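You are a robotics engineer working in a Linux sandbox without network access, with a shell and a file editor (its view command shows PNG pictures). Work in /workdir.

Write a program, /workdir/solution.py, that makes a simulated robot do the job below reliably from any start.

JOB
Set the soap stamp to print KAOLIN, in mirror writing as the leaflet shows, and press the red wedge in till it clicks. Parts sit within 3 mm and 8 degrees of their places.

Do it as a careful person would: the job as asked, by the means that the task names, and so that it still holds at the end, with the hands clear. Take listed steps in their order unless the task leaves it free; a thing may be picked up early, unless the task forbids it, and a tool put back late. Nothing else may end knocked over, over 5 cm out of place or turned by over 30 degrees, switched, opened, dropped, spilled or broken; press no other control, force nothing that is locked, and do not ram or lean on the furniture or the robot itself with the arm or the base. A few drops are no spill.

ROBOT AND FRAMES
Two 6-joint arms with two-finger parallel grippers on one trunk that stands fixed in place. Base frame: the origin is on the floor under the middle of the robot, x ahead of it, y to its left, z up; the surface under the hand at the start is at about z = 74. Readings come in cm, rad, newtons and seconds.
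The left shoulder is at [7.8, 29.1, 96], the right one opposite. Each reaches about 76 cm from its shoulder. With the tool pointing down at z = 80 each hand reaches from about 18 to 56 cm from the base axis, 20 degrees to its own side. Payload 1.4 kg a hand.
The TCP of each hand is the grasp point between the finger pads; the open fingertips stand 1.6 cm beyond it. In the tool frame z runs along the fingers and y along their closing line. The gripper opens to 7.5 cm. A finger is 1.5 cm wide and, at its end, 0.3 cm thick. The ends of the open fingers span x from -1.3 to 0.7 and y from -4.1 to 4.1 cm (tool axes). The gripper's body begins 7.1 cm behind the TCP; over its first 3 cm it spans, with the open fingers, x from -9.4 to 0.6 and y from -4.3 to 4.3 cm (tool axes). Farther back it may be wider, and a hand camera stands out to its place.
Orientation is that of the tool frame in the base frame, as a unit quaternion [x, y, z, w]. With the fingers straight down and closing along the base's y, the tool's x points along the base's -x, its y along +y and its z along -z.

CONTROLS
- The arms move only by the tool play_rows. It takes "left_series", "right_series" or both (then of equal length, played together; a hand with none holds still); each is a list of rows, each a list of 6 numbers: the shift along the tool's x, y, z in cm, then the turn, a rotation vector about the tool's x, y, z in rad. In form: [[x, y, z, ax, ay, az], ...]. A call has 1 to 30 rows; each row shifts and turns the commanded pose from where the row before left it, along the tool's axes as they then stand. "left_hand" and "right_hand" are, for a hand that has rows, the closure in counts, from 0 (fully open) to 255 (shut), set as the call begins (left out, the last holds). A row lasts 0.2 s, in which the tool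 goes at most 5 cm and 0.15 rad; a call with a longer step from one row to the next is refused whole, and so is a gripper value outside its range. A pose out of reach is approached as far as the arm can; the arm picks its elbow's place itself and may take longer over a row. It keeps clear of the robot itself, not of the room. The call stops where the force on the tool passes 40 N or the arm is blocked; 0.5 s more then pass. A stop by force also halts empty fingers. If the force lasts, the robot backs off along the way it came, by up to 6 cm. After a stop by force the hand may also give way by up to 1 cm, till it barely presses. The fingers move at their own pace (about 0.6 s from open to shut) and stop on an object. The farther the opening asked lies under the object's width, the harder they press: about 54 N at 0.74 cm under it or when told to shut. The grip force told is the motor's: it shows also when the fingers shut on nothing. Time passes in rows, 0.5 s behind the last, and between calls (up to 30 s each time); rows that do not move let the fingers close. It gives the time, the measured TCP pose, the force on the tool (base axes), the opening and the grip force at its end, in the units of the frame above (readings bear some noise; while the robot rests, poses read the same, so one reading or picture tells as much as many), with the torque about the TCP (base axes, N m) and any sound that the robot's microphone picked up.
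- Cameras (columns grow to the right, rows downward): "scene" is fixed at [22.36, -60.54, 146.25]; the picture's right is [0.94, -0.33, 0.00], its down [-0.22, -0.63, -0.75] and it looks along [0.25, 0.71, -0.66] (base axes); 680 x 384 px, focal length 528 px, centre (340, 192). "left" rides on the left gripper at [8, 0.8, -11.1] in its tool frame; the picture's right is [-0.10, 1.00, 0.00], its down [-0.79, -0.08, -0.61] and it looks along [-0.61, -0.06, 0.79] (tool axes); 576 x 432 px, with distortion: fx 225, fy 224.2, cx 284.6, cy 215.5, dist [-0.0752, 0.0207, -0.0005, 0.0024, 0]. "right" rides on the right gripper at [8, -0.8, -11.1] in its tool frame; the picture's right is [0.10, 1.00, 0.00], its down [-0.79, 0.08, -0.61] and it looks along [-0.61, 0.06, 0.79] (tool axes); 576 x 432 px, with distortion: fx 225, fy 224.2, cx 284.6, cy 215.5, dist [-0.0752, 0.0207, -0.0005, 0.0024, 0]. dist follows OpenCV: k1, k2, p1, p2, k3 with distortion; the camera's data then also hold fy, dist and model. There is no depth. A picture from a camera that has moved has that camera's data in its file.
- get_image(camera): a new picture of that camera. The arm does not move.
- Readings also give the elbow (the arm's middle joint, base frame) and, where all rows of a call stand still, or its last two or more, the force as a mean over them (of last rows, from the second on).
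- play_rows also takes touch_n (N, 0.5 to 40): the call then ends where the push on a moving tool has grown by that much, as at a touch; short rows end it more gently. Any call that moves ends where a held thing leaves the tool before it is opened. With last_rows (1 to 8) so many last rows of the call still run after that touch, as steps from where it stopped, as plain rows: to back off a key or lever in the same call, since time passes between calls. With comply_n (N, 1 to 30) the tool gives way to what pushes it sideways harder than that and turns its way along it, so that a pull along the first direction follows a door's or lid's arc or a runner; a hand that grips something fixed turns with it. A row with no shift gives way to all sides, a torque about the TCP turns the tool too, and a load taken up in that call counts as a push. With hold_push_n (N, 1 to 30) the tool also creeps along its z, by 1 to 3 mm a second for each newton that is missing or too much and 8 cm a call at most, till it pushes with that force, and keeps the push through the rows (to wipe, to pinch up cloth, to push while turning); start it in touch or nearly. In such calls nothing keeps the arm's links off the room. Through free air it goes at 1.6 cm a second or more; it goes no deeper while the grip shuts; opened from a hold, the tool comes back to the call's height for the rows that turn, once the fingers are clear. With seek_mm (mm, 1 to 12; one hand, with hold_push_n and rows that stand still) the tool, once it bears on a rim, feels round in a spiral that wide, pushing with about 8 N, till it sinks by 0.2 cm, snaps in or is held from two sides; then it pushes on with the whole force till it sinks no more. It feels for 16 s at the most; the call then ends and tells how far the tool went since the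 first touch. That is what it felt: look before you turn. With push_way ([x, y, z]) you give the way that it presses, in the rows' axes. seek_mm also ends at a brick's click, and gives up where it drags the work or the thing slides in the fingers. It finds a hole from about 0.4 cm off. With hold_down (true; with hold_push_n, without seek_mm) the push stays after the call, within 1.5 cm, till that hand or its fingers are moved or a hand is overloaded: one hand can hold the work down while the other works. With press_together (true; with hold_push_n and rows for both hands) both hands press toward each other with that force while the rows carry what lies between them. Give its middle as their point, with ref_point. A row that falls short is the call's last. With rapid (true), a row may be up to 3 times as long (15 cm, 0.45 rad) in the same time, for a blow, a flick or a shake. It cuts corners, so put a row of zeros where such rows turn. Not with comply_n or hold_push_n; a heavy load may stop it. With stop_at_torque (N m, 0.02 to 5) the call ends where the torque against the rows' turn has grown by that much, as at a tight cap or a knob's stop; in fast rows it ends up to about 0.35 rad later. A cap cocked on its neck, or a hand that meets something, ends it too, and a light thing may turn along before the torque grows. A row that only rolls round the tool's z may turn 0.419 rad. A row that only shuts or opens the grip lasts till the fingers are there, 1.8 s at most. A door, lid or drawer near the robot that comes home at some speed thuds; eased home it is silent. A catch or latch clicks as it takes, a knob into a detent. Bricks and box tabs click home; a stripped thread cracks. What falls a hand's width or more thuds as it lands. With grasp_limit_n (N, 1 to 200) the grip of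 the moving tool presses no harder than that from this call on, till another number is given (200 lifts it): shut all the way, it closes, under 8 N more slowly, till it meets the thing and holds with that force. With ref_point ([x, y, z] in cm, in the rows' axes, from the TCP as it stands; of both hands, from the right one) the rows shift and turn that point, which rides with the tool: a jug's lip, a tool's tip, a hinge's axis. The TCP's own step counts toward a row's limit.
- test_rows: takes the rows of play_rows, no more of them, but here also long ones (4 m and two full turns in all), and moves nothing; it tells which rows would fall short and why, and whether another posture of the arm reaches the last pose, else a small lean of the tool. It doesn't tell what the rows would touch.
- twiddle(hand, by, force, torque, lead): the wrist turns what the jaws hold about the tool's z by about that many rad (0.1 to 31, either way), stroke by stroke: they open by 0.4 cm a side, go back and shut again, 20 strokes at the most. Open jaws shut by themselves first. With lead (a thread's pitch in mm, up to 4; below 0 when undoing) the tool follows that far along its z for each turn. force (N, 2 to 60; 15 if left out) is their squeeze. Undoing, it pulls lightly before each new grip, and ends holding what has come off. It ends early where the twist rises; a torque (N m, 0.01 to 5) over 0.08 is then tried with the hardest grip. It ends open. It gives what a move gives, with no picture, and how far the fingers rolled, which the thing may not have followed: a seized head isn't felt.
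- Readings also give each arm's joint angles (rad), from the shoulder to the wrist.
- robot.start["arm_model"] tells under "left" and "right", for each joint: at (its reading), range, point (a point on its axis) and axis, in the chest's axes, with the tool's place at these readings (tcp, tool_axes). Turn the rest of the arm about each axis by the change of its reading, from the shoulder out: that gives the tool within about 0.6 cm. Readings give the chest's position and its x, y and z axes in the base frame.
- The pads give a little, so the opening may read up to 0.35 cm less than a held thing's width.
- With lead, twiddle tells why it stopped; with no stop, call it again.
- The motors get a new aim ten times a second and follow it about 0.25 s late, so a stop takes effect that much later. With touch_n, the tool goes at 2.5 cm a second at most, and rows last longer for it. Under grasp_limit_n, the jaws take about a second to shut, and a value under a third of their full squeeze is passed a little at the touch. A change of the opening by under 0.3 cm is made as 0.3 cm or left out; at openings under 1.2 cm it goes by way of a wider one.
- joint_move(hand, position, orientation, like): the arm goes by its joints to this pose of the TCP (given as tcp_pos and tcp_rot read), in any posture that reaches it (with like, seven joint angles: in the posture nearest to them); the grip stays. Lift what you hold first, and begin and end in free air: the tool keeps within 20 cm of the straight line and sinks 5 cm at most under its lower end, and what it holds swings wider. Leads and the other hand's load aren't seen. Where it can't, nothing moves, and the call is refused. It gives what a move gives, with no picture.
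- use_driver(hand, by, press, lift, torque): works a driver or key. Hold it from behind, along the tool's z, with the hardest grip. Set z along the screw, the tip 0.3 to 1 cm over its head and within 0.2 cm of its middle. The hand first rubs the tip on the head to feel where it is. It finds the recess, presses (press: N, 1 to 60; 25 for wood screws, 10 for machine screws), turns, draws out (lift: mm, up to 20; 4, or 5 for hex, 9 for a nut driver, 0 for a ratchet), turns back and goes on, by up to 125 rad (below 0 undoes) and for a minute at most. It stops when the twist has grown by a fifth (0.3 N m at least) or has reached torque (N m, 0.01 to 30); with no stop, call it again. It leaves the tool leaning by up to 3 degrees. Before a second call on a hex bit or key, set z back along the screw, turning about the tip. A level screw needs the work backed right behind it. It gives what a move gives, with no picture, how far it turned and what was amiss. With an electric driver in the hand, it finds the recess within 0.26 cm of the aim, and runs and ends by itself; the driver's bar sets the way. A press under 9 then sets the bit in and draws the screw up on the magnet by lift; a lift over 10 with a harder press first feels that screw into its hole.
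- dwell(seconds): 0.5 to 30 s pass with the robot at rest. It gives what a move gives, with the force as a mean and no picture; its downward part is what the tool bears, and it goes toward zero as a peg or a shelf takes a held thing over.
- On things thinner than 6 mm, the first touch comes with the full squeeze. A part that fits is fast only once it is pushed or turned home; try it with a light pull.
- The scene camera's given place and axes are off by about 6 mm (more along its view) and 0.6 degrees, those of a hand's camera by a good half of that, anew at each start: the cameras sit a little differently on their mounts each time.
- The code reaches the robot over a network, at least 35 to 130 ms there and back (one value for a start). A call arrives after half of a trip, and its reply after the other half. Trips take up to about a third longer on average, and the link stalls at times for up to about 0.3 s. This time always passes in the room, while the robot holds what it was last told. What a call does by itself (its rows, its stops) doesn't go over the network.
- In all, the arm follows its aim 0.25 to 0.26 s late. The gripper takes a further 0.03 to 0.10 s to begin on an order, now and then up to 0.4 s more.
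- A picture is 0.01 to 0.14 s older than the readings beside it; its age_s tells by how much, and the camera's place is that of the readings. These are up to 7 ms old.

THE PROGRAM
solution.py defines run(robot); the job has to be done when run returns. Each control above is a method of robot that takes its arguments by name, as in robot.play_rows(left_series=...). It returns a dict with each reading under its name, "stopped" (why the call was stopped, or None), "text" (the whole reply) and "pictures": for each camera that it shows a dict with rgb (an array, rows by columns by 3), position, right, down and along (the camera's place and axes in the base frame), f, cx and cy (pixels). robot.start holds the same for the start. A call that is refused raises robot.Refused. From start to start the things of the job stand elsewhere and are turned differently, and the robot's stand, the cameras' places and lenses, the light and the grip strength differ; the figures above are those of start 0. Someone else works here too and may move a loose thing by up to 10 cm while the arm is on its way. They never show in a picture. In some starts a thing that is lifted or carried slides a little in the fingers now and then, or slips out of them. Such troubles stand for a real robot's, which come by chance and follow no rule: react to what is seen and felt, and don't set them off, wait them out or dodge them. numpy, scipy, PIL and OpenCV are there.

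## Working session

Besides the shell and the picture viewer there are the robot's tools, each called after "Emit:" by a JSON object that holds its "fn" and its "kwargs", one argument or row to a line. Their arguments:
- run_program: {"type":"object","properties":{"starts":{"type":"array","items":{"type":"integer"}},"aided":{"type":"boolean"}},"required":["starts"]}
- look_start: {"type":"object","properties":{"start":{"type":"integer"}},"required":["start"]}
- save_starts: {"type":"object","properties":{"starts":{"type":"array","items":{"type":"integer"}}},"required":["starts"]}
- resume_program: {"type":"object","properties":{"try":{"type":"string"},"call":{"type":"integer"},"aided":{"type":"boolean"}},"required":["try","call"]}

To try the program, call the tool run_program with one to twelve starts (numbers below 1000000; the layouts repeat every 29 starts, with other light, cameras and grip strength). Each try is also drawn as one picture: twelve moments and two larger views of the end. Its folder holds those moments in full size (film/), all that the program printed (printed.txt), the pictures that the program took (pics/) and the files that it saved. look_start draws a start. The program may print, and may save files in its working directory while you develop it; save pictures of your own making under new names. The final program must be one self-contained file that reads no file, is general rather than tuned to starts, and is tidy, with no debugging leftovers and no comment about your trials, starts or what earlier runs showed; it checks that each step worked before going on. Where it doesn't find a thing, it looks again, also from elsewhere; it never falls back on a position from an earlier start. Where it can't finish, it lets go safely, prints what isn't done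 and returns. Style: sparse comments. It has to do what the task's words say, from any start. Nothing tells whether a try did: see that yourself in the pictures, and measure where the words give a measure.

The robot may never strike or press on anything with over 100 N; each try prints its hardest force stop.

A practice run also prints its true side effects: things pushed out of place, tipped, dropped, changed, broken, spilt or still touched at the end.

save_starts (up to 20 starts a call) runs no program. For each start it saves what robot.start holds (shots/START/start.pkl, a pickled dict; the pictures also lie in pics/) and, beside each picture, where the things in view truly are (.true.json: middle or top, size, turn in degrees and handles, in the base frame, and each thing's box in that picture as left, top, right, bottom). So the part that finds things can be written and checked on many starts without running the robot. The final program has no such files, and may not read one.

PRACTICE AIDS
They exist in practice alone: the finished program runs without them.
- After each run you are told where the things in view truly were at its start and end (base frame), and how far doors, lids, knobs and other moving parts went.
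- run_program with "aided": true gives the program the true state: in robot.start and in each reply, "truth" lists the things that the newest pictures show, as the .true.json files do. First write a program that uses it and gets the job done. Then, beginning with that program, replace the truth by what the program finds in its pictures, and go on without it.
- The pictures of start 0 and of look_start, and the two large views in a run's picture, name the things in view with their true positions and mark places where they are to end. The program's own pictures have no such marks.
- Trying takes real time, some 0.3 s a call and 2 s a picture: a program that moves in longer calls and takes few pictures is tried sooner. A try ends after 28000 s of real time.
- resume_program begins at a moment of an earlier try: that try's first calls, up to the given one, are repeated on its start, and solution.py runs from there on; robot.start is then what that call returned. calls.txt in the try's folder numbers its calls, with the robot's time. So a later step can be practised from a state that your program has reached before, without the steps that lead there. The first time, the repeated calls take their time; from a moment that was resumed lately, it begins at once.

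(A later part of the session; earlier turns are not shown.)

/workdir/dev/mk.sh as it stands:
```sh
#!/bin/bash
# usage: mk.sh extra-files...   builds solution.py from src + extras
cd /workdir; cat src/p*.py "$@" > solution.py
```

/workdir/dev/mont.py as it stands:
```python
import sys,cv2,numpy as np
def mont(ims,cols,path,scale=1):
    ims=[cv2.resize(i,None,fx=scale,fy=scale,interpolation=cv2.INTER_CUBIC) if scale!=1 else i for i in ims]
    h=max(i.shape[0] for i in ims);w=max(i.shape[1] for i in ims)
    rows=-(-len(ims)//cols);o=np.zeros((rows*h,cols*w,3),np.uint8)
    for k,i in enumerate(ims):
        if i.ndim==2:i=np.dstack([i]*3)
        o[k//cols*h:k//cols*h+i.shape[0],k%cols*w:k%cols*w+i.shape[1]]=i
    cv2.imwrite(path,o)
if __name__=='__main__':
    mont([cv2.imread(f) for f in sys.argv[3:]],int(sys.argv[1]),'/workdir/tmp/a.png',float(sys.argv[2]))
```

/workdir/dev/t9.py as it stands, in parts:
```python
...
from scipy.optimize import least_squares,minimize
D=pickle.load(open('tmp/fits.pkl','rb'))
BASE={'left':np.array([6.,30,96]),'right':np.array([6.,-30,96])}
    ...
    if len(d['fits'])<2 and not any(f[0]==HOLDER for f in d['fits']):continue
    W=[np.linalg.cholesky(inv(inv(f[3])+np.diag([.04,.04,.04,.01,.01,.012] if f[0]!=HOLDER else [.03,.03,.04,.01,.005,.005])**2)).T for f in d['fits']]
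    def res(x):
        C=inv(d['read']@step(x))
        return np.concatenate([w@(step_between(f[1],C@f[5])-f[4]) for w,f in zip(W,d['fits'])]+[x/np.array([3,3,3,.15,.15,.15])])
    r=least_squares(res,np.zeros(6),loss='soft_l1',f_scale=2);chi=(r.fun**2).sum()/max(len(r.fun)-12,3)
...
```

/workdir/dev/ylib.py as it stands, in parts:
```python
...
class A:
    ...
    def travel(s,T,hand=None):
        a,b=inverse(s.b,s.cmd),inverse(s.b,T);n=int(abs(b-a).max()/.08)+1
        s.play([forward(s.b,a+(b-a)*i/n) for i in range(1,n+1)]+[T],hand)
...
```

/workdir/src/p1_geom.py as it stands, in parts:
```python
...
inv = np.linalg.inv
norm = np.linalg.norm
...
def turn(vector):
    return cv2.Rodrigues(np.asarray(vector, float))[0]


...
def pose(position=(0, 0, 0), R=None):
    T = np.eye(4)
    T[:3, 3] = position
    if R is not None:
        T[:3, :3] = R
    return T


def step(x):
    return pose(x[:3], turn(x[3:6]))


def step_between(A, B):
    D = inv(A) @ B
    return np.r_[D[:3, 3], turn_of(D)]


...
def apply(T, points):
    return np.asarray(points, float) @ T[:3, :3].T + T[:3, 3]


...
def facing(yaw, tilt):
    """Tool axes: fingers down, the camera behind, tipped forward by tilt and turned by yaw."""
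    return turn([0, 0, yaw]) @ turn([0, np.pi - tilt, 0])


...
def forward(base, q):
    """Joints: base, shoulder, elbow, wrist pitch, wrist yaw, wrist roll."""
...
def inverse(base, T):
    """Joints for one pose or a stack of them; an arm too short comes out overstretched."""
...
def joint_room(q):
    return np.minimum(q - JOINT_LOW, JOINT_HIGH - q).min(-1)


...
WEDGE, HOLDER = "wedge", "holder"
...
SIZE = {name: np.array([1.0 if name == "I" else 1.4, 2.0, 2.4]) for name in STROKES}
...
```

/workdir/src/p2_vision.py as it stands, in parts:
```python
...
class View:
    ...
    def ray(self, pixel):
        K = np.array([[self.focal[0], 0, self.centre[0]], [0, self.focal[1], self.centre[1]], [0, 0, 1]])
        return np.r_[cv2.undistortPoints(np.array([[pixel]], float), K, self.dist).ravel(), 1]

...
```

```bash
cd /workdir; cat > dev/t11.py <<'E'
from lib import *
from scipy.optimize import least_squares
D=pickle.load(open('tmp/fits.pkl','rb'));R=[]
for d in D:
    if len(d['fits'])<5:continue
    def res(x):
        C=inv(d['read']@step(x));o=[]
        for f in d['fits']:
            a=(f[1]@step(f[4]))[:3,3];b=(C@f[5])[:3,3]
            if f[0]==HOLDER:a=apply(f[1],(0,0,3.4));b=apply(C@f[5],(0,0,3.4))
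            o+=[(a/norm(a)-b/norm(b))/.002]
        return np.r_[np.concatenate(o),x/np.array([1.5,1.5,1.5,.07,.07,.07])]
    r=least_squares(res,np.zeros(6),loss='soft_l1');C=inv(d['read']@step(r.x))
    for k,f in enumerate(d['fits']):
        P=C@f[5];M=f[1]@step(f[4]);e=step_between(P,M);sd=np.sqrt(np.diag(inv(f[3])))
        cam=inv(P)[:3,3];az=np.arctan2(cam[1],cam[0]);tl=turn([0,0,-az])@e[3:]
        R.append((f[0],d['run'],d['h'],norm(P[:3,3]),norm(r.fun[3*k:3*k+3])*2,100*(norm(M[:3,3])/norm(P[:3,3])-1),*np.degrees(tl),100*norm(sd[:3])/norm(P[:3,3]),*np.degrees(sd[3:])))
def rep(k,sel):
    A=np.array([r[3:] for r in R if sel(r)])
    if len(A):print(k,len(A),'med',np.median(A,0).round(1),'mad',(1.48*np.median(abs(A-np.median(A,0)),0))[2:6].round(1))
print('dist, bearing mrad, depth%, tilt about toward-cam, tilt about across, yaw, sd depth%, sd rot')
for n in list(SIZE)+[HOLDER]:rep(n,lambda r:r[0]==n)
for k in sorted({r[1:3] for r in R}):rep(k,lambda r:r[1:3]==k and r[0]!=HOLDER)
for a,b in((0,20),(20,26),(26,34),(34,70)):rep((a,b),lambda r:a<r[3]<b and r[0]!=HOLDER)
E
python dev/t11.py
```

```text
dist, bearing mrad, depth%, tilt about toward-cam, tilt about across, yaw, sd depth%, sd rot
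N 32 med [35.1  0.6  1.6 -0.1  0.6  0.2  0.2  0.6  0.6  0.6] mad [2.9 0.8 0.8 0.8]
I 25 med [34.   0.8  1.7  0.2 -0.2  0.1  0.1  0.7  0.7  0.9] mad [2.8 0.6 0.9 0.9]
L 38 med [33.9  0.8  2.3 -0.1  0.2 -0.1  0.2  0.6  0.5  0.7] mad [1.8 0.9 1.2 0.9]
O 23 med [33.2  1.3 -0.7 -0.3  1.5  0.6  0.1  0.5  0.5  0.6] mad [1.8 0.5 0.8 0.9]
A 34 med [31.5  0.7  0.8  0.1  0.3 -0.2  0.2  0.5  0.5  0.6] mad [1.7 0.8 0.8 0.9]
K 26 med [31.8  0.8  1.   0.1  0.4  0.2  0.1  0.4  0.4  0.4] mad [2.6 0.7 0.8 0.5]
E 30 med [32.6  1.   1.5 -0.   0.1 -0.2  0.2  0.4  0.6  0.6] mad [2.1 0.6 1.  0.4]
T 25 med [34.4  0.8  1.2  0.2  0.   0.   0.2  0.6  0.6  0.7] mad [1.7 0.8 1.  0.6]
wedge 25 med [35.9  1.1  1.6 -0.1  1.3  1.2  0.3  1.1  0.9  0.9] mad [1.9 1.9 1.3 2.3]
holder 22 med [33.1  1.3 -1.7 -0.9 -0.2  0.1  0.7  1.7  0.7  0.3] mad [1.3 2.7 2.3 0.7]
('005_start0', 'left') 11 med [20.1  1.4  2.8 -0.3  0.8  0.   0.2  0.3  0.3  0.4] mad [1.  0.4 1.1 0.3]
('005_start0', 'right') 5 med [20.1  1.8  1.6  0.8 -0.6 -0.8  0.1  0.5  0.3  0.4] mad [1.8 0.3 1.  1.2]
('009_start1', 'left') 39 med [32.1  0.7  3.9 -0.2  0.6  0.2  0.2  0.5  0.6  0.6] mad [2.  0.9 1.1 0.9]
('009_start1', 'right') 39 med [34.   0.7  0.1  0.   0.8  0.2  0.2  0.6  0.5  0.7] mad [1.8 0.5 1.3 0.7]
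('009_start20', 'left') 22 med [37.6  0.8  0.5  0.1  0.5 -0.1  0.3  0.9  0.8  1.1] mad [2.4 0.6 1.3 1. ]
('009_start20', 'right') 17 med [24.5  0.6  0.8  0.2 -0.1 -0.2  0.2  0.4  0.4  0.4] mad [1.5 0.8 0.7 0.8]
('009_start4', 'left') 34 med [32.3  1.   0.7 -0.   0.5 -0.1  0.2  0.6  0.6  0.6] mad [2.3 0.9 1.1 1.2]
('009_start4', 'right') 19 med [36.8  0.9  1.2  0.6  0.1 -0.2  0.2  0.8  0.7  0.9] mad [1.5 0.9 0.7 0.9]
('009_start7', 'left') 47 med [35.2  0.9  2.4 -0.4  0.3  0.2  0.2  0.6  0.7  0.8] mad [2.3 0.9 1.1 0.9]
('009_start7', 'right') 25 med [30.   1.   0.7  0.4  0.5  0.2  0.1  0.4  0.4  0.4] mad [1.1 0.5 1.4 0.8]
(0, 20) 29 med [18.6  1.2  1.5 -0.   0.4  0.   0.2  0.3  0.3  0.3] mad [1.4 0.8 0.9 0.5]
(20, 26) 53 med [22.6  1.   1.8 -0.   0.6  0.2  0.2  0.4  0.4  0.4] mad [2.1 0.8 0.9 0.7]
(26, 34) 55 med [30.9  0.9  1.2  0.2  0.3 -0.2  0.2  0.5  0.5  0.6] mad [2.4 0.8 0.9 0.8]
(34, 70) 121 med [39.8  0.7  1.2  0.   0.5  0.1  0.2  0.9  0.8  1.1] mad [2.5 0.7 1.3 1. ]
```

```bash
cd /workdir; python - <<'E'
s=open('dev/t9.py').read()
s=s.replace("""W=[np.linalg.cholesky(inv(inv(f[3])+np.diag([.04,.04,.04,.01,.01,.012] if f[0]!=HOLDER else [.03,.03,.04,.01,.005,.005])**2)).T for f in d['fits']]""",
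"""ray=lambda f:np.r_[inv(f[1])[:3,3]-(0,0,3.4*(f[0]==HOLDER)),0,0,0]
    W=[np.linalg.cholesky(inv(inv(f[3])+np.outer(ray(f),ray(f))*.02**2+np.diag([.03,.03,.02,.015,.015,.014] if f[0]!=HOLDER else [.03,.03,.03,.01,.005,.005])**2)).T for f in d['fits']]""")
s=s.replace("C@f[5])-f[4])","C@f[5])-f[4]-(.013 if f[0]!=HOLDER else -.012)*ray(f))").replace("chi>4","chi>3")
open('dev/t9.py','w').write(s)
E
python dev/t9.py; python dev/t10.py
```

```text
{('005_start0', 'left'): 15, ('005_start0', 'right'): 4, ('009_start1', 'left'): 14, ('009_start1', 'right'): 18, ('009_start20', 'left'): 13, ('009_start20', 'right'): 15, ('009_start4', 'left'): 15, ('009_start4', 'right'): 13, ('009_start7', 'left'): 16, ('009_start7', 'right'): 14} 0.8533480766507515
meas sd [0.153 0.178 0.118 0.009 0.007 0.004]
('005_start0', 'left') [ 0.987  0.342 -0.03   0.046 -0.038  0.016] [0.258 0.48  0.323 0.032 0.026 0.028]
('005_start0', 'right') [ 0.662 -0.015 -0.522  0.009 -0.015  0.   ] [0.061 0.072 0.091 0.005 0.005 0.004]
('009_start1', 'left') [ 0.396 -0.044  1.125  0.017 -0.009  0.036] [0.238 0.254 0.303 0.018 0.012 0.009]
('009_start1', 'right') [ 0.585  0.195 -0.151 -0.001 -0.034  0.004] [0.613 0.704 0.308 0.045 0.024 0.036]
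('009_start20', 'left') [-0.332 -0.358  0.219 -0.004  0.017 -0.031] [0.206 0.271 0.183 0.014 0.006 0.006]
('009_start20', 'right') [ 0.9   -0.11  -0.266  0.012 -0.04   0.012] [0.199 0.306 0.152 0.027 0.014 0.01 ]
('009_start4', 'left') [-0.32   0.378 -0.227  0.016  0.023  0.03 ] [0.297 0.386 0.328 0.04  0.019 0.016]
('009_start4', 'right') [-0.611  0.208  0.143  0.021  0.01  -0.03 ] [0.267 0.131 0.16  0.014 0.01  0.012]
('009_start7', 'left') [ 0.455 -0.318  0.269  0.002 -0.024  0.054] [0.197 0.377 0.193 0.017 0.009 0.006]
('009_start7', 'right') [ 0.182 -0.323 -0.337 -0.002 -0.043  0.037] [0.525 0.602 0.661 0.04  0.019 0.023]
-1988.578110191367
off0 0.0001; off1 0.0006; off2 0.0064; off3 0.0193; off4 0.0234; off5 0.0389; sag1 0.0067; sag2 0.0001; sag3 0.0084; sag4 0.0252; gain 0.0001; back 0.0025; sin 0.0008; mountp 0.286; mountr 0.0028; basep 0.3076; baser 0.0084; toolr 0.0002; viewq 0.0001; viewp 0.0342; viewr 0.0027; 
('005_start0', 'left') off [0.    0.    0.002 0.047 0.002 0.042] sag [0.004 0.    0.014 0.007] mp [-0.132  0.213  0.287] back [-0.003 -0.002 -0.001 -0.001 -0.004 -0.001] toolr [ 0. -0.  0.] gain [-0.  0. -0. -0.  0. -0.]
('009_start1', 'left') off [ 0.     0.     0.008 -0.002 -0.007  0.031] sag [0.006 0.    0.005 0.023] mp [ 0.054 -0.117  0.87 ] back [-0.003 -0.     0.    -0.001 -0.     0.001] toolr [-0.  0.  0.] gain [ 0.  0.  0. -0. -0.  0.]
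('009_start1', 'right') off [ 0.     0.     0.007 -0.01   0.031  0.034] sag [ 0.011  0.     0.004 -0.019] mp [ 0.05   0.282 -0.252] back [-0.004 -0.001 -0.002  0.    -0.001 -0.   ] toolr [-0. -0.  0.] gain [ 0.  0. -0. -0.  0.  0.]
('009_start20', 'left') off [ 0.    -0.     0.003 -0.01   0.013 -0.037] sag [0.006 0.    0.003 0.001] mp [ 0.072 -0.173  0.27 ] back [-0.002 -0.001 -0.001 -0.001 -0.001 -0.   ] toolr [ 0. -0. -0.] gain [-0.  0.  0. -0. -0. -0.]
('009_start20', 'right') off [ 0.    -0.     0.003 -0.009  0.029  0.044] sag [0.005 0.    0.012 0.039] mp [ 0.242 -0.213 -0.201] back [-0.004 -0.001 -0.    -0.002 -0.    -0.002] toolr [0. 0. 0.] gain [-0.  0. -0. -0. -0.  0.]
('009_start4', 'left') off [-0.     0.     0.002  0.022 -0.047  0.001] sag [0.007 0.    0.008 0.028] mp [-0.215  0.385 -0.33 ] back [-0.006 -0.001 -0.001  0.    -0.001 -0.001] toolr [-0.  0.  0.] gain [-0. -0.  0. -0. -0.  0.]
('009_start4', 'right') off [ 0.     0.     0.003  0.011  0.008 -0.023] sag [0.007 0.    0.004 0.017] mp [-0.252  0.056  0.127] back [-0.006 -0.001 -0.    -0.001 -0.001 -0.001] toolr [-0. -0. -0.] gain [-0.  0.  0. -0. -0. -0.]
('009_start7', 'left') off [-0.     0.     0.008 -0.01  -0.02   0.051] sag [0.005 0.    0.003 0.015] mp [ 0.039 -0.267  0.237] back [-0.004 -0.001  0.     0.001 -0.001 -0.001] toolr [-0.  0.  0.] gain [-0.  0. -0. -0. -0. -0.]
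('009_start7', 'right') off [ 0.    -0.     0.003 -0.004  0.015  0.057] sag [0.002 0.    0.005 0.008] mp [-0.305 -0.157 -0.162] back [-0.003  0.007  0.001 -0.     0.004 -0.   ] toolr [0. 0. 0.] gain [ 0.  0. -0. -0. -0. -0.]
```

```bash
cd /workdir; cat > dev/e12.py <<'E'
def run(robot):
    import re
    a=A(robot,'left');o=A(robot,'right');o.travel(pose([26,-38,98],facing(0,.17)))
    rng=np.random.default_rng(0);out=[]
    a.travel(pose([40,15,90],facing(-.4,.1)))
    for k in range(260):
        for _ in range(200):
            y=rng.uniform(-15,40);z=rng.choice([76.5,79,83,88,95]);R=facing(rng.uniform(-2.8,2.2),rng.uniform(-.3,.7))
            S=pose([38,y,z],R);E=pose([12,y,z],R)
            if joint_room(inverse(a.b,S))>.05 and joint_room(inverse(a.b,pose([24,y,z],R)))>.05:break
        qa,qb=inverse(a.b,a.cmd),inverse(a.b,S);Ts=[a.cmd]+[forward(a.b,qa+(qb-qa)*i/4) for i in(1,2,3,4)]+[pose([x,y,z],R) for x in np.arange(36,11,-1.)]
        r=robot.test_rows(left_series=[[float(v) for v in step_between(p,q)] for p,q in zip(Ts,Ts[1:])])
        out.append((Ts[1:],r['text']))
        if k<3:print(r)
    pickle.dump(out,open('body.pkl','wb'))
E
dev/mk.sh dev/ylib.py dev/e12.py
```

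```text
(no output)
```

Emit:
{"fn": "run_program", "kwargs": {
  "starts": [15],
  "aided": true
}}

```text
start 15: the program ran to its end; ended at 18 s after 262 calls; force stops 0; side effects: none; picture: runs/017_start15/film.png
truly, at the start (base frame, cm): stamp holder middle [38.7, 9.3, 75.8], turned -14.0 degrees; letter n block middle [24.5, 17.8, 75.2], turned 61.0 degrees; letter i block middle [40.7, 25.4, 75.2], turned -79.0 degrees; letter l block middle [49.5, 11.2, 75.2], turned -112.0 degrees; letter o block middle [60.7, 9.6, 75.2], turned -66.0 degrees; letter a block middle [41.6, 36.1, 75.2], turned 82.0 degrees; letter k block middle [42.8, -14.0, 75.2], turned -131.0 degrees; lock wedge middle [28.4, 10.8, 75.0], turned 17.0 degrees; letter t block middle [43.3, 20.0, 75.2], turned -90.0 degrees; battery pack middle [47.3, 38.0, 76.2], turned -90.0 degrees; letter e block middle [49.8, -3.0, 75.2], turned -90.0 degrees; mould tube middle [53.3, -21.0, 80.0], turned -90.0 degrees; kaolin dose jar middle [56.3, 36.5, 76.7], turned -90.0 degrees; clamp knob middle [47.3, 45.5, 75.0], turned -90.0 degrees; stand post middle [47.3, 52.5, 82.8], turned -90.0 degrees; silicone end plug middle [47.8, -30.0, 75.0], turned -90.0 degrees
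truly, at the end (base frame, cm): stamp holder middle [38.7, 9.3, 75.8], turned -14.0 degrees; letter n block middle [24.5, 17.8, 75.2], turned 61.0 degrees; letter i block middle [40.7, 25.4, 75.2], turned -79.0 degrees; letter l block middle [49.5, 11.2, 75.2], turned -112.0 degrees; letter o block middle [60.7, 9.6, 75.2], turned -66.0 degrees; letter a block middle [41.6, 36.1, 75.2], turned 82.0 degrees; letter k block middle [42.8, -14.0, 75.2], turned -131.0 degrees; lock wedge middle [28.4, 10.8, 75.0], turned 17.0 degrees; letter t block middle [43.3, 20.0, 75.2], turned -90.0 degrees; letter e block middle [49.8, -3.0, 75.2], turned -90.0 degrees; battery pack middle [47.3, 38.0, 76.2], turned -90.0 degrees; kaolin dose jar middle [56.3, 36.5, 76.7], turned -90.0 degrees; silicone end plug middle [47.8, -30.0, 75.0], turned -90.0 degrees; clamp knob middle [47.3, 45.5, 75.0], turned -90.0 degrees; oats dose jar middle [64.8, 36.5, 76.7], turned -90.0 degrees; mould tube middle [53.3, -21.0, 80.0], turned -90.0 degrees
ort by 1.3 cm and 0.0 rad; no clear posture reaches the last pose from here)", 'left hand would fall short': "row 13, 14, 15, 16, 17, 18, 19, 20, 21, 22, 23, 24, 25, 26, 27, 28, 29 (row 13: the arm would meet the robot's body; short by 1.3 cm and 0.0 rad; no clear posture reaches the last pose from here)", 'truth': [{'name': 'stamp holder', 'centre': [38.7, 9.3, 75.8], 'size': [12.6, 5.2, 3.6], 'yaw': -14.0, 'tilt': 0, 'foot_top_z': [74.0, 77.6]}, {'name': 'letter n block', 'centre': [24.5, 17.8, 75.2], 'size': [1.4, 2.0, 2.4], 'yaw': 61.0, 'tilt': 0, 'foot_top_z': [74.0, 76.4]}, {'name': 'letter i block', 'centre': [40.7, 25.4, 75.2], 'size': [1.0, 2.0, 2.4], 'yaw': -79.0, 'tilt': 0, 'foot_top_z': [74.0, 76.4]}, {'name': 'letter l block', 'centre':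 [49.5, 11.2, 75.2], 'size': [1.4, 2.0, 2.4], 'yaw': -112.0, 'tilt': 0, 'foot_top_z': [74.0, 76.4]}, {'name': 'letter o block', 'centre': [60.7, 9.6, 75.2], 'size': [1.4, 2.0, 2.4], 'yaw': -66.0, 'tilt': 0, 'foot_top_z': [74.0, 76.4]}, {'name': 'letter a block', 'centre': [41.6, 36.1, 75.2], 'size': [1.4, 2.0, 2.4], 'yaw': 82.0, 'tilt': 0, 'foot_top_z': [74.0, 76.4]}, {'name': 'letter k block', 'centre': [42.8, -14.0, 75.2], 'size': [1.4, 2.0, 2.4], 'yaw': -131.0, 'tilt': 0, 'foot_top_z': [74.0, 76.4]}, {'name': 'lock wedge', 'centre': [28.4, 10.8, 75.0], 'size': [1.4, 2.0, 2.1], 'yaw': 17.0, 'tilt': 0, 'foot_top_z': [74.0, 76.1]}, {'name': 'letter t block', 'centre': [43.3, 20.0, 75.2], 'size': [1.4, 2.0, 2.4], 'yaw': -90.0, 'tilt': 0, 'foot_top_z': [74.0, 76.4]}, {'name': 'letter e block', 'centre': [49.8, -3.0, 75.2], 'size': [1.4, 2.0, 2.4], 'yaw': -90.0, 'tilt': 0, 'foot_top_z': [74.0, 76.4]}, {'name': 'battery pack', 'centre': [47.3, 38.0, 76.2], 'size': [4.6, 4.6, 4.4], 'yaw': -90.0, 'tilt': 0, 'foot_top_z': [74.0, 78.4]}, {'name': 'kaolin dose jar', 'centre': [56.3, 36.5, 76.7], 'size': [4.8, 4.8, 5.5], 'yaw': -90.0, 'tilt': 0, 'foot_top_z': [74.0, 79.5]}, {'name': 'silicone end plug', 'centre': [47.8, -30.0, 75.0], 'size': [6.2, 6.2, 2.0], 'yaw': -90.0, 'tilt': 0, 'foot_top_z': [74.0, 76.0]}, {'name': 'clamp knob', 'centre': [47.3, 45.5, 75.0], 'size': [3.3, 3.3, 2.1], 'yaw': -90.0, 'tilt': 0, 'foot_top_z': [74.0, 76.1]}, {'name': 'oats dose jar', 'centre': [64.8, 36.5, 76.7], 'size': [4.8, 4.8, 5.5], 'yaw': -90.0, 'tilt': 0, 'foot_top_z': [74.0, 79.5]}, {'name': 'mould tube', 'centre': [53.3, -21.0, 80.0], 'size': [5.8, 5.8, 12.0], 'yaw': -90.0, 'tilt': 0, 'foot_top_z': [74.0, 86.0]}], 'pictures': {}}
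```

```bash
cd /workdir && ls -la . src dev && cat src/p1_geom.py
```

```text
.:
total 72
drwxr-xr-x  9 agent agent  4096 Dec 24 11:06 .
drwxr-xr-x 22 root  root   4096 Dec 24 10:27 ..
drwxr-xr-x  2 agent agent  4096 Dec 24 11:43 dev
drwxr-xr-x  2 agent agent  4096 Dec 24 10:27 pics
drwxr-xr-x 25 agent agent  4096 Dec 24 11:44 runs
drwxr-xr-x 31 agent agent  4096 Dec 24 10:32 shots
-rw-r--r--  1 agent agent 34904 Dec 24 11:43 solution.py
drwxr-xr-x  2 agent agent  4096 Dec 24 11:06 src
drwxr-xr-x  3 agent agent  4096 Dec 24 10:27 start0
drwxr-xr-x  2 agent agent  4096 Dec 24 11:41 tmp

dev:
total 168
drwxr-xr-x 2 agent agent 4096 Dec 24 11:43 .
drwxr-xr-x 9 agent agent 4096 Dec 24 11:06 ..
-rw-r--r-- 1 agent agent  873 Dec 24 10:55 an4.py
-rw-r--r-- 1 agent agent 1083 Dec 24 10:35 e1.py
-rw-r--r-- 1 agent agent 1286 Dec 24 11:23 e10.py
-rw-r--r-- 1 agent agent  504 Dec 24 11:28 e11.py
-rw-r--r-- 1 agent agent  890 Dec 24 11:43 e12.py
-rw-r--r-- 1 agent agent 2334 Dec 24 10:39 e2.py
-rw-r--r-- 1 agent agent 1124 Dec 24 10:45 e3.py
-rw-r--r-- 1 agent agent 1055 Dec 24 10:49 e4.py
-rw-r--r-- 1 agent agent 2663 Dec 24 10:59 e5.py
-rw-r--r-- 1 agent agent 1967 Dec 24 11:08 e6.py
-rw-r--r-- 1 agent agent 2062 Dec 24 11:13 e7.py
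-rw-r--r-- 1 agent agent 2858 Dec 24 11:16 e8.py
-rw-r--r-- 1 agent agent 1282 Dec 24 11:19 e9.py
-rw-r--r-- 1 agent agent 1277 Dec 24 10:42 fit0.py
-rw-r--r-- 1 agent agent 4421 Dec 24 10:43 fit1.py
-rw-r--r-- 1 agent agent 1128 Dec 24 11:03 gl0.py
-rw-r--r-- 1 agent agent 1198 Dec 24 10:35 kin0.py
-rw-r--r-- 1 agent agent  457 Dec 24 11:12 lay.py
-rw-r--r-- 1 agent agent 1267 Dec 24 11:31 lib.py
-rwxr-xr-x 1 agent agent  127 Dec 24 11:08 mk.sh
-rw-r--r-- 1 agent agent  600 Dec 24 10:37 mont.py
-rw-r--r-- 1 agent agent 1196 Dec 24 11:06 t1.py
-rw-r--r-- 1 agent agent 1835 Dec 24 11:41 t10.py
-rw-r--r-- 1 agent agent 1458 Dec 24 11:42 t11.py
-rw-r--r-- 1 agent agent  573 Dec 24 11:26 t2.py
-rw-r--r-- 1 agent agent 2184 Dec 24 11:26 t3.py
-rw-r--r-- 1 agent agent  989 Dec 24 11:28 t4.py
-rw-r--r-- 1 agent agent  638 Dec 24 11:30 t5.py
-rw-r--r-- 1 agent agent  959 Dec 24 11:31 t6.py
-rw-r--r-- 1 agent agent 1283 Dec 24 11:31 t7.py
-rw-r--r-- 1 agent agent 2112 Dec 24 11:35 t8.py
-rw-r--r-- 1 agent agent 1823 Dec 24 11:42 t9.py
-rw-r--r-- 1 agent agent  243 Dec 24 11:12 v1.py
-rw-r--r-- 1 agent agent  293 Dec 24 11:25 v2.py
-rw-r--r-- 1 agent agent  384 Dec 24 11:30 v3.py
-rw-r--r-- 1 agent agent  572 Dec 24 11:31 v4.py
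-rw-r--r-- 1 agent agent 3554 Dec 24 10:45 xlib.py
-rw-r--r-- 1 agent agent 4857 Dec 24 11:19 ylib.py

src:
total 40
drwxr-xr-x 2 agent agent  4096 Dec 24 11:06 .
drwxr-xr-x 9 agent agent  4096 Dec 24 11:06 ..
-rw-r--r-- 1 agent agent  6968 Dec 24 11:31 p1_geom.py
-rw-r--r-- 1 agent agent 22189 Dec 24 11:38 p2_vision.py
"""Sets the soap stamp to print KAOLIN and locks it with the red wedge.

Lengths are in cm, angles in rad, and a pose is a 4x4 matrix. The holder's x runs along its
channel toward the red end; a part's x is its width, y the letter's up, z its height.
"""
from dataclasses import dataclass, field
from functools import lru_cache
from itertools import product

import cv2
import numpy as np
from scipy import ndimage
from scipy.spatial.transform import Rotation

inv = np.linalg.inv
norm = np.linalg.norm
deg = np.radians
UP = np.array([0.0, 0.0, 1.0])
HANDS = ("left", "right")
SIDE = {"left": 1, "right": -1}


# ---------------------------------------------------------------- poses

def turn(vector):
    return cv2.Rodrigues(np.asarray(vector, float))[0]


def turn_of(R):
    return Rotation.from_matrix(R[:3, :3]).as_rotvec()


def pose(position=(0, 0, 0), R=None):
    T = np.eye(4)
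    T[:3, 3] = position
    if R is not None:
        T[:3, :3] = R
    return T


def step(x):
    return pose(x[:3], turn(x[3:6]))


def step_between(A, B):
    D = inv(A) @ B
    return np.r_[D[:3, 3], turn_of(D)]


def spin(angle):
    return pose(R=turn([0, 0, angle]))


def apply(T, points):
    return np.asarray(points, float) @ T[:3, :3].T + T[:3, 3]


def heading(T):
    return np.arctan2(T[1, 0], T[0, 0])


def wrap(angle, period=2 * np.pi):
    return (angle + period / 2) % period - period / 2


def jacobian(function, x, h=1e-4):
    y = function(x)
    return np.stack([(function(x + h * e) - y) / h for e in np.eye(len(x))], -1)


def facing(yaw, tilt):
    """Tool axes: fingers down, the camera behind, tipped forward by tilt and turned by yaw."""
    return turn([0, 0, yaw]) @ turn([0, np.pi - tilt, 0])


# ---------------------------------------------------------------- arms

UPPER_ARM, FOREARM, CRANK = 26.4, np.hypot(24.5, 6.0), np.arctan2(6.0, 24.5)
SHOULDER_OUT, WRIST_LINK = 2.0, 7.405
TCP_IN_WRIST = np.array([4.4, 0.0, 16.62])
JOINT_LOW = np.array([-2.5, -1.53, 0.36, -1.53, -1.53, -2.05])
JOINT_HIGH = np.array([2.5, 2.05, 3.05, 1.53, 1.53, 2.05])


def forward(base, q):
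    """Joints: base, shoulder, elbow, wrist pitch, wrist yaw, wrist roll."""
    fore = q[1] + q[2] - CRANK
    wrist = np.array([SHOULDER_OUT + UPPER_ARM * np.sin(q[1]) + FOREARM * np.sin(fore), 0,
                      UPPER_ARM * np.cos(q[1]) + FOREARM * np.cos(fore)])
    R = turn([0, q[1] + q[2] + q[3], 0])
    wrist += WRIST_LINK * R[:, 2]
    R = R @ turn([q[4], 0, 0]) @ turn([0, 0, q[5]])
    return pose(base, turn([0, 0, q[0]])) @ pose(wrist + R @ TCP_IN_WRIST, R)


def inverse(base, T):
    """Joints for one pose or a stack of them; an arm too short comes out overstretched."""
    R = T[..., :3, :3]
    w = T[..., :3, 3] - R @ TCP_IN_WRIST - base
    swing = np.arctan2(w[..., 1], w[..., 0])
    c, s = np.cos(swing)[..., None], np.sin(swing)[..., None]
    out, across = c * R[..., 0, :] + s * R[..., 1, :], c * R[..., 1, :] - s * R[..., 0, :]
    pitch = np.arctan2(out[..., 2], R[..., 2, 2]) % (2 * np.pi)
    r = np.hypot(w[..., 0], w[..., 1]) - WRIST_LINK * np.sin(pitch) - SHOULDER_OUT
    z = w[..., 2] - WRIST_LINK * np.cos(pitch)
    bend = np.arccos(np.clip((r * r + z * z - UPPER_ARM ** 2 - FOREARM ** 2)
                             / (2 * UPPER_ARM * FOREARM), -1, 1))
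    lean = np.arctan2(r, z) - np.arctan2(FOREARM * np.sin(bend), UPPER_ARM + FOREARM * np.cos(bend))
    return np.stack([swing, lean, bend + CRANK, pitch - lean - bend - CRANK,
                     -np.arcsin(np.clip(across[..., 2], -1, 1)),
                     np.arctan2(across[..., 0], across[..., 1])], -1)


def joint_room(q):
    return np.minimum(q - JOINT_LOW, JOINT_HIGH - q).min(-1)


# ---------------------------------------------------------------- parts

WEDGE, HOLDER = "wedge", "holder"
ORDER = ("N", "I", "L", "O", "A", "K", WEDGE)
SYMMETRIC = ("N", "I", "O", WEDGE)
STROKES = {
    "N": [[(-1, 1), (-1, -1), (1, 1), (1, -1)]],
    "I": [[(0, 1), (0, -1)]],
    "L": [[(1, 1), (1, -1), (-1, -1)]],
    "O": [[(np.cos(a), np.sin(a)) for a in np.linspace(0, 2 * np.pi, 17)]],
    "A": [[(-1, -1), (0, 1), (1, -1)], [(-.7, -.43), (.7, -.43)]],
    "K": [[(1, 1), (1, -1)], [(-1, 1), (1, -.25)], [(.22, .2), (-1, -1)]],
    "E": [[(-1, 1), (1, 1), (1, -1), (-1, -1)], [(1, 0), (-.6, 0)]],
    "T": [[(-1, 1), (1, 1)], [(0, 1), (0, -1)]],
}
GLYPH_HALF, STROKE_RADIUS = np.array([0.43, 0.68]), 0.122
RELIEF = 0.28
SIZE = {name: np.array([1.0 if name == "I" else 1.4, 2.0, 2.4]) for name in STROKES}
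SIZE[WEDGE] = np.array([1.4, 2.0, 2.1])
WEDGE_FOOT = np.array([0.3, 0.03, 0.8])

BASE_HALF, BASE_TOP = np.array([6.3, 2.6]), 2.0
FRAME_HALF, FRAME_FOOT, RIM = np.array([5.5, 1.82]), 2.6, 3.6
MOUTH_HALF, FLOOR = np.array([4.84, 1.15]), 2.7
CHANNEL_HALF = 4.7
STRIPE, PATCH = (4.95, 5.41, 1.58), (3.42, 4.58, 0.88)


def box_corners(half, low, high):
    return np.array([(x * half[0], y * half[1], z) for z in (low, high)
                     for x, y in ((-1, -1), (1, -1), (1, 1), (-1, 1))])


def shoulder(name):
    """Height of the top of the part's flat sides over its middle."""
    return SIZE[name][2] / 2 - (0 if name == WEDGE else RELIEF)


@lru_cache(None)
def solid(name):
    """Corners about the part's middle, and its faces, anticlockwise from outside, top first."""
    half = SIZE[name] / 2
    if name == WEDGE:
        corners = np.r_[box_corners(half[:2] - WEDGE_FOOT[:2], -half[2], 0)[:4],
                        box_corners(half, WEDGE_FOOT[2] - half[2], half[2])]
    else:
        corners = box_corners(half, -half[2], shoulder(name))
    top = len(corners) - 4
    sides = [(k + i, k + (i + 1) % 4, k + 4 + (i + 1) % 4, k + 4 + i)
             for k in range(0, top, 4) for i in range(4)]
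    return corners, np.array([range(top, top + 4), (3, 2, 1, 0)] + sides)


def outline(name):
    if name == HOLDER:
        return np.r_[box_corners(BASE_HALF, 0, FRAME_FOOT), box_corners(FRAME_HALF, FRAME_FOOT, RIM)]
    return box_corners(SIZE[name] / 2, -SIZE[name][2] / 2, SIZE[name][2] / 2)


def glyph_distance(name, x, y):
    best = np.inf
    for line in STROKES[name]:
        points = np.array(line) * GLYPH_HALF
            d = b - a
            t = np.clip(((x - a[0]) * d[0] + (y - a[1]) * d[1]) / (d @ d), 0, 1)
            best = np.minimum(best, np.hypot(x - a[0] - t * d[0], y - a[1] - t * d[1]))
    return best - STROKE_RADIUS


# ---------------------------------------------------------------- hand

TIP, FINGER_FRONT, PAD, FULL_OPENING = 1.6, 0.57, 0.05, 7.5
# Cuts through a finger: height over its tip, x of its back edge, thickness.
FINGER_CUTS = ((0, -0.68, 0.27), (1.5, -2.2, 0.5), (3.0, -3.9, 0.9), (6.5, -9.0, 3.0))


def finger_pieces(opening, side):
    cuts = [[(x, side * (opening / 2 + PAD + y), TIP - h) for y in (0, thick) for x in (FINGER_FRONT, back)]
            for h, back, thick in FINGER_CUTS]
    return [np.array(a + b) for a, b in zip(cuts, cuts[1:])]
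```

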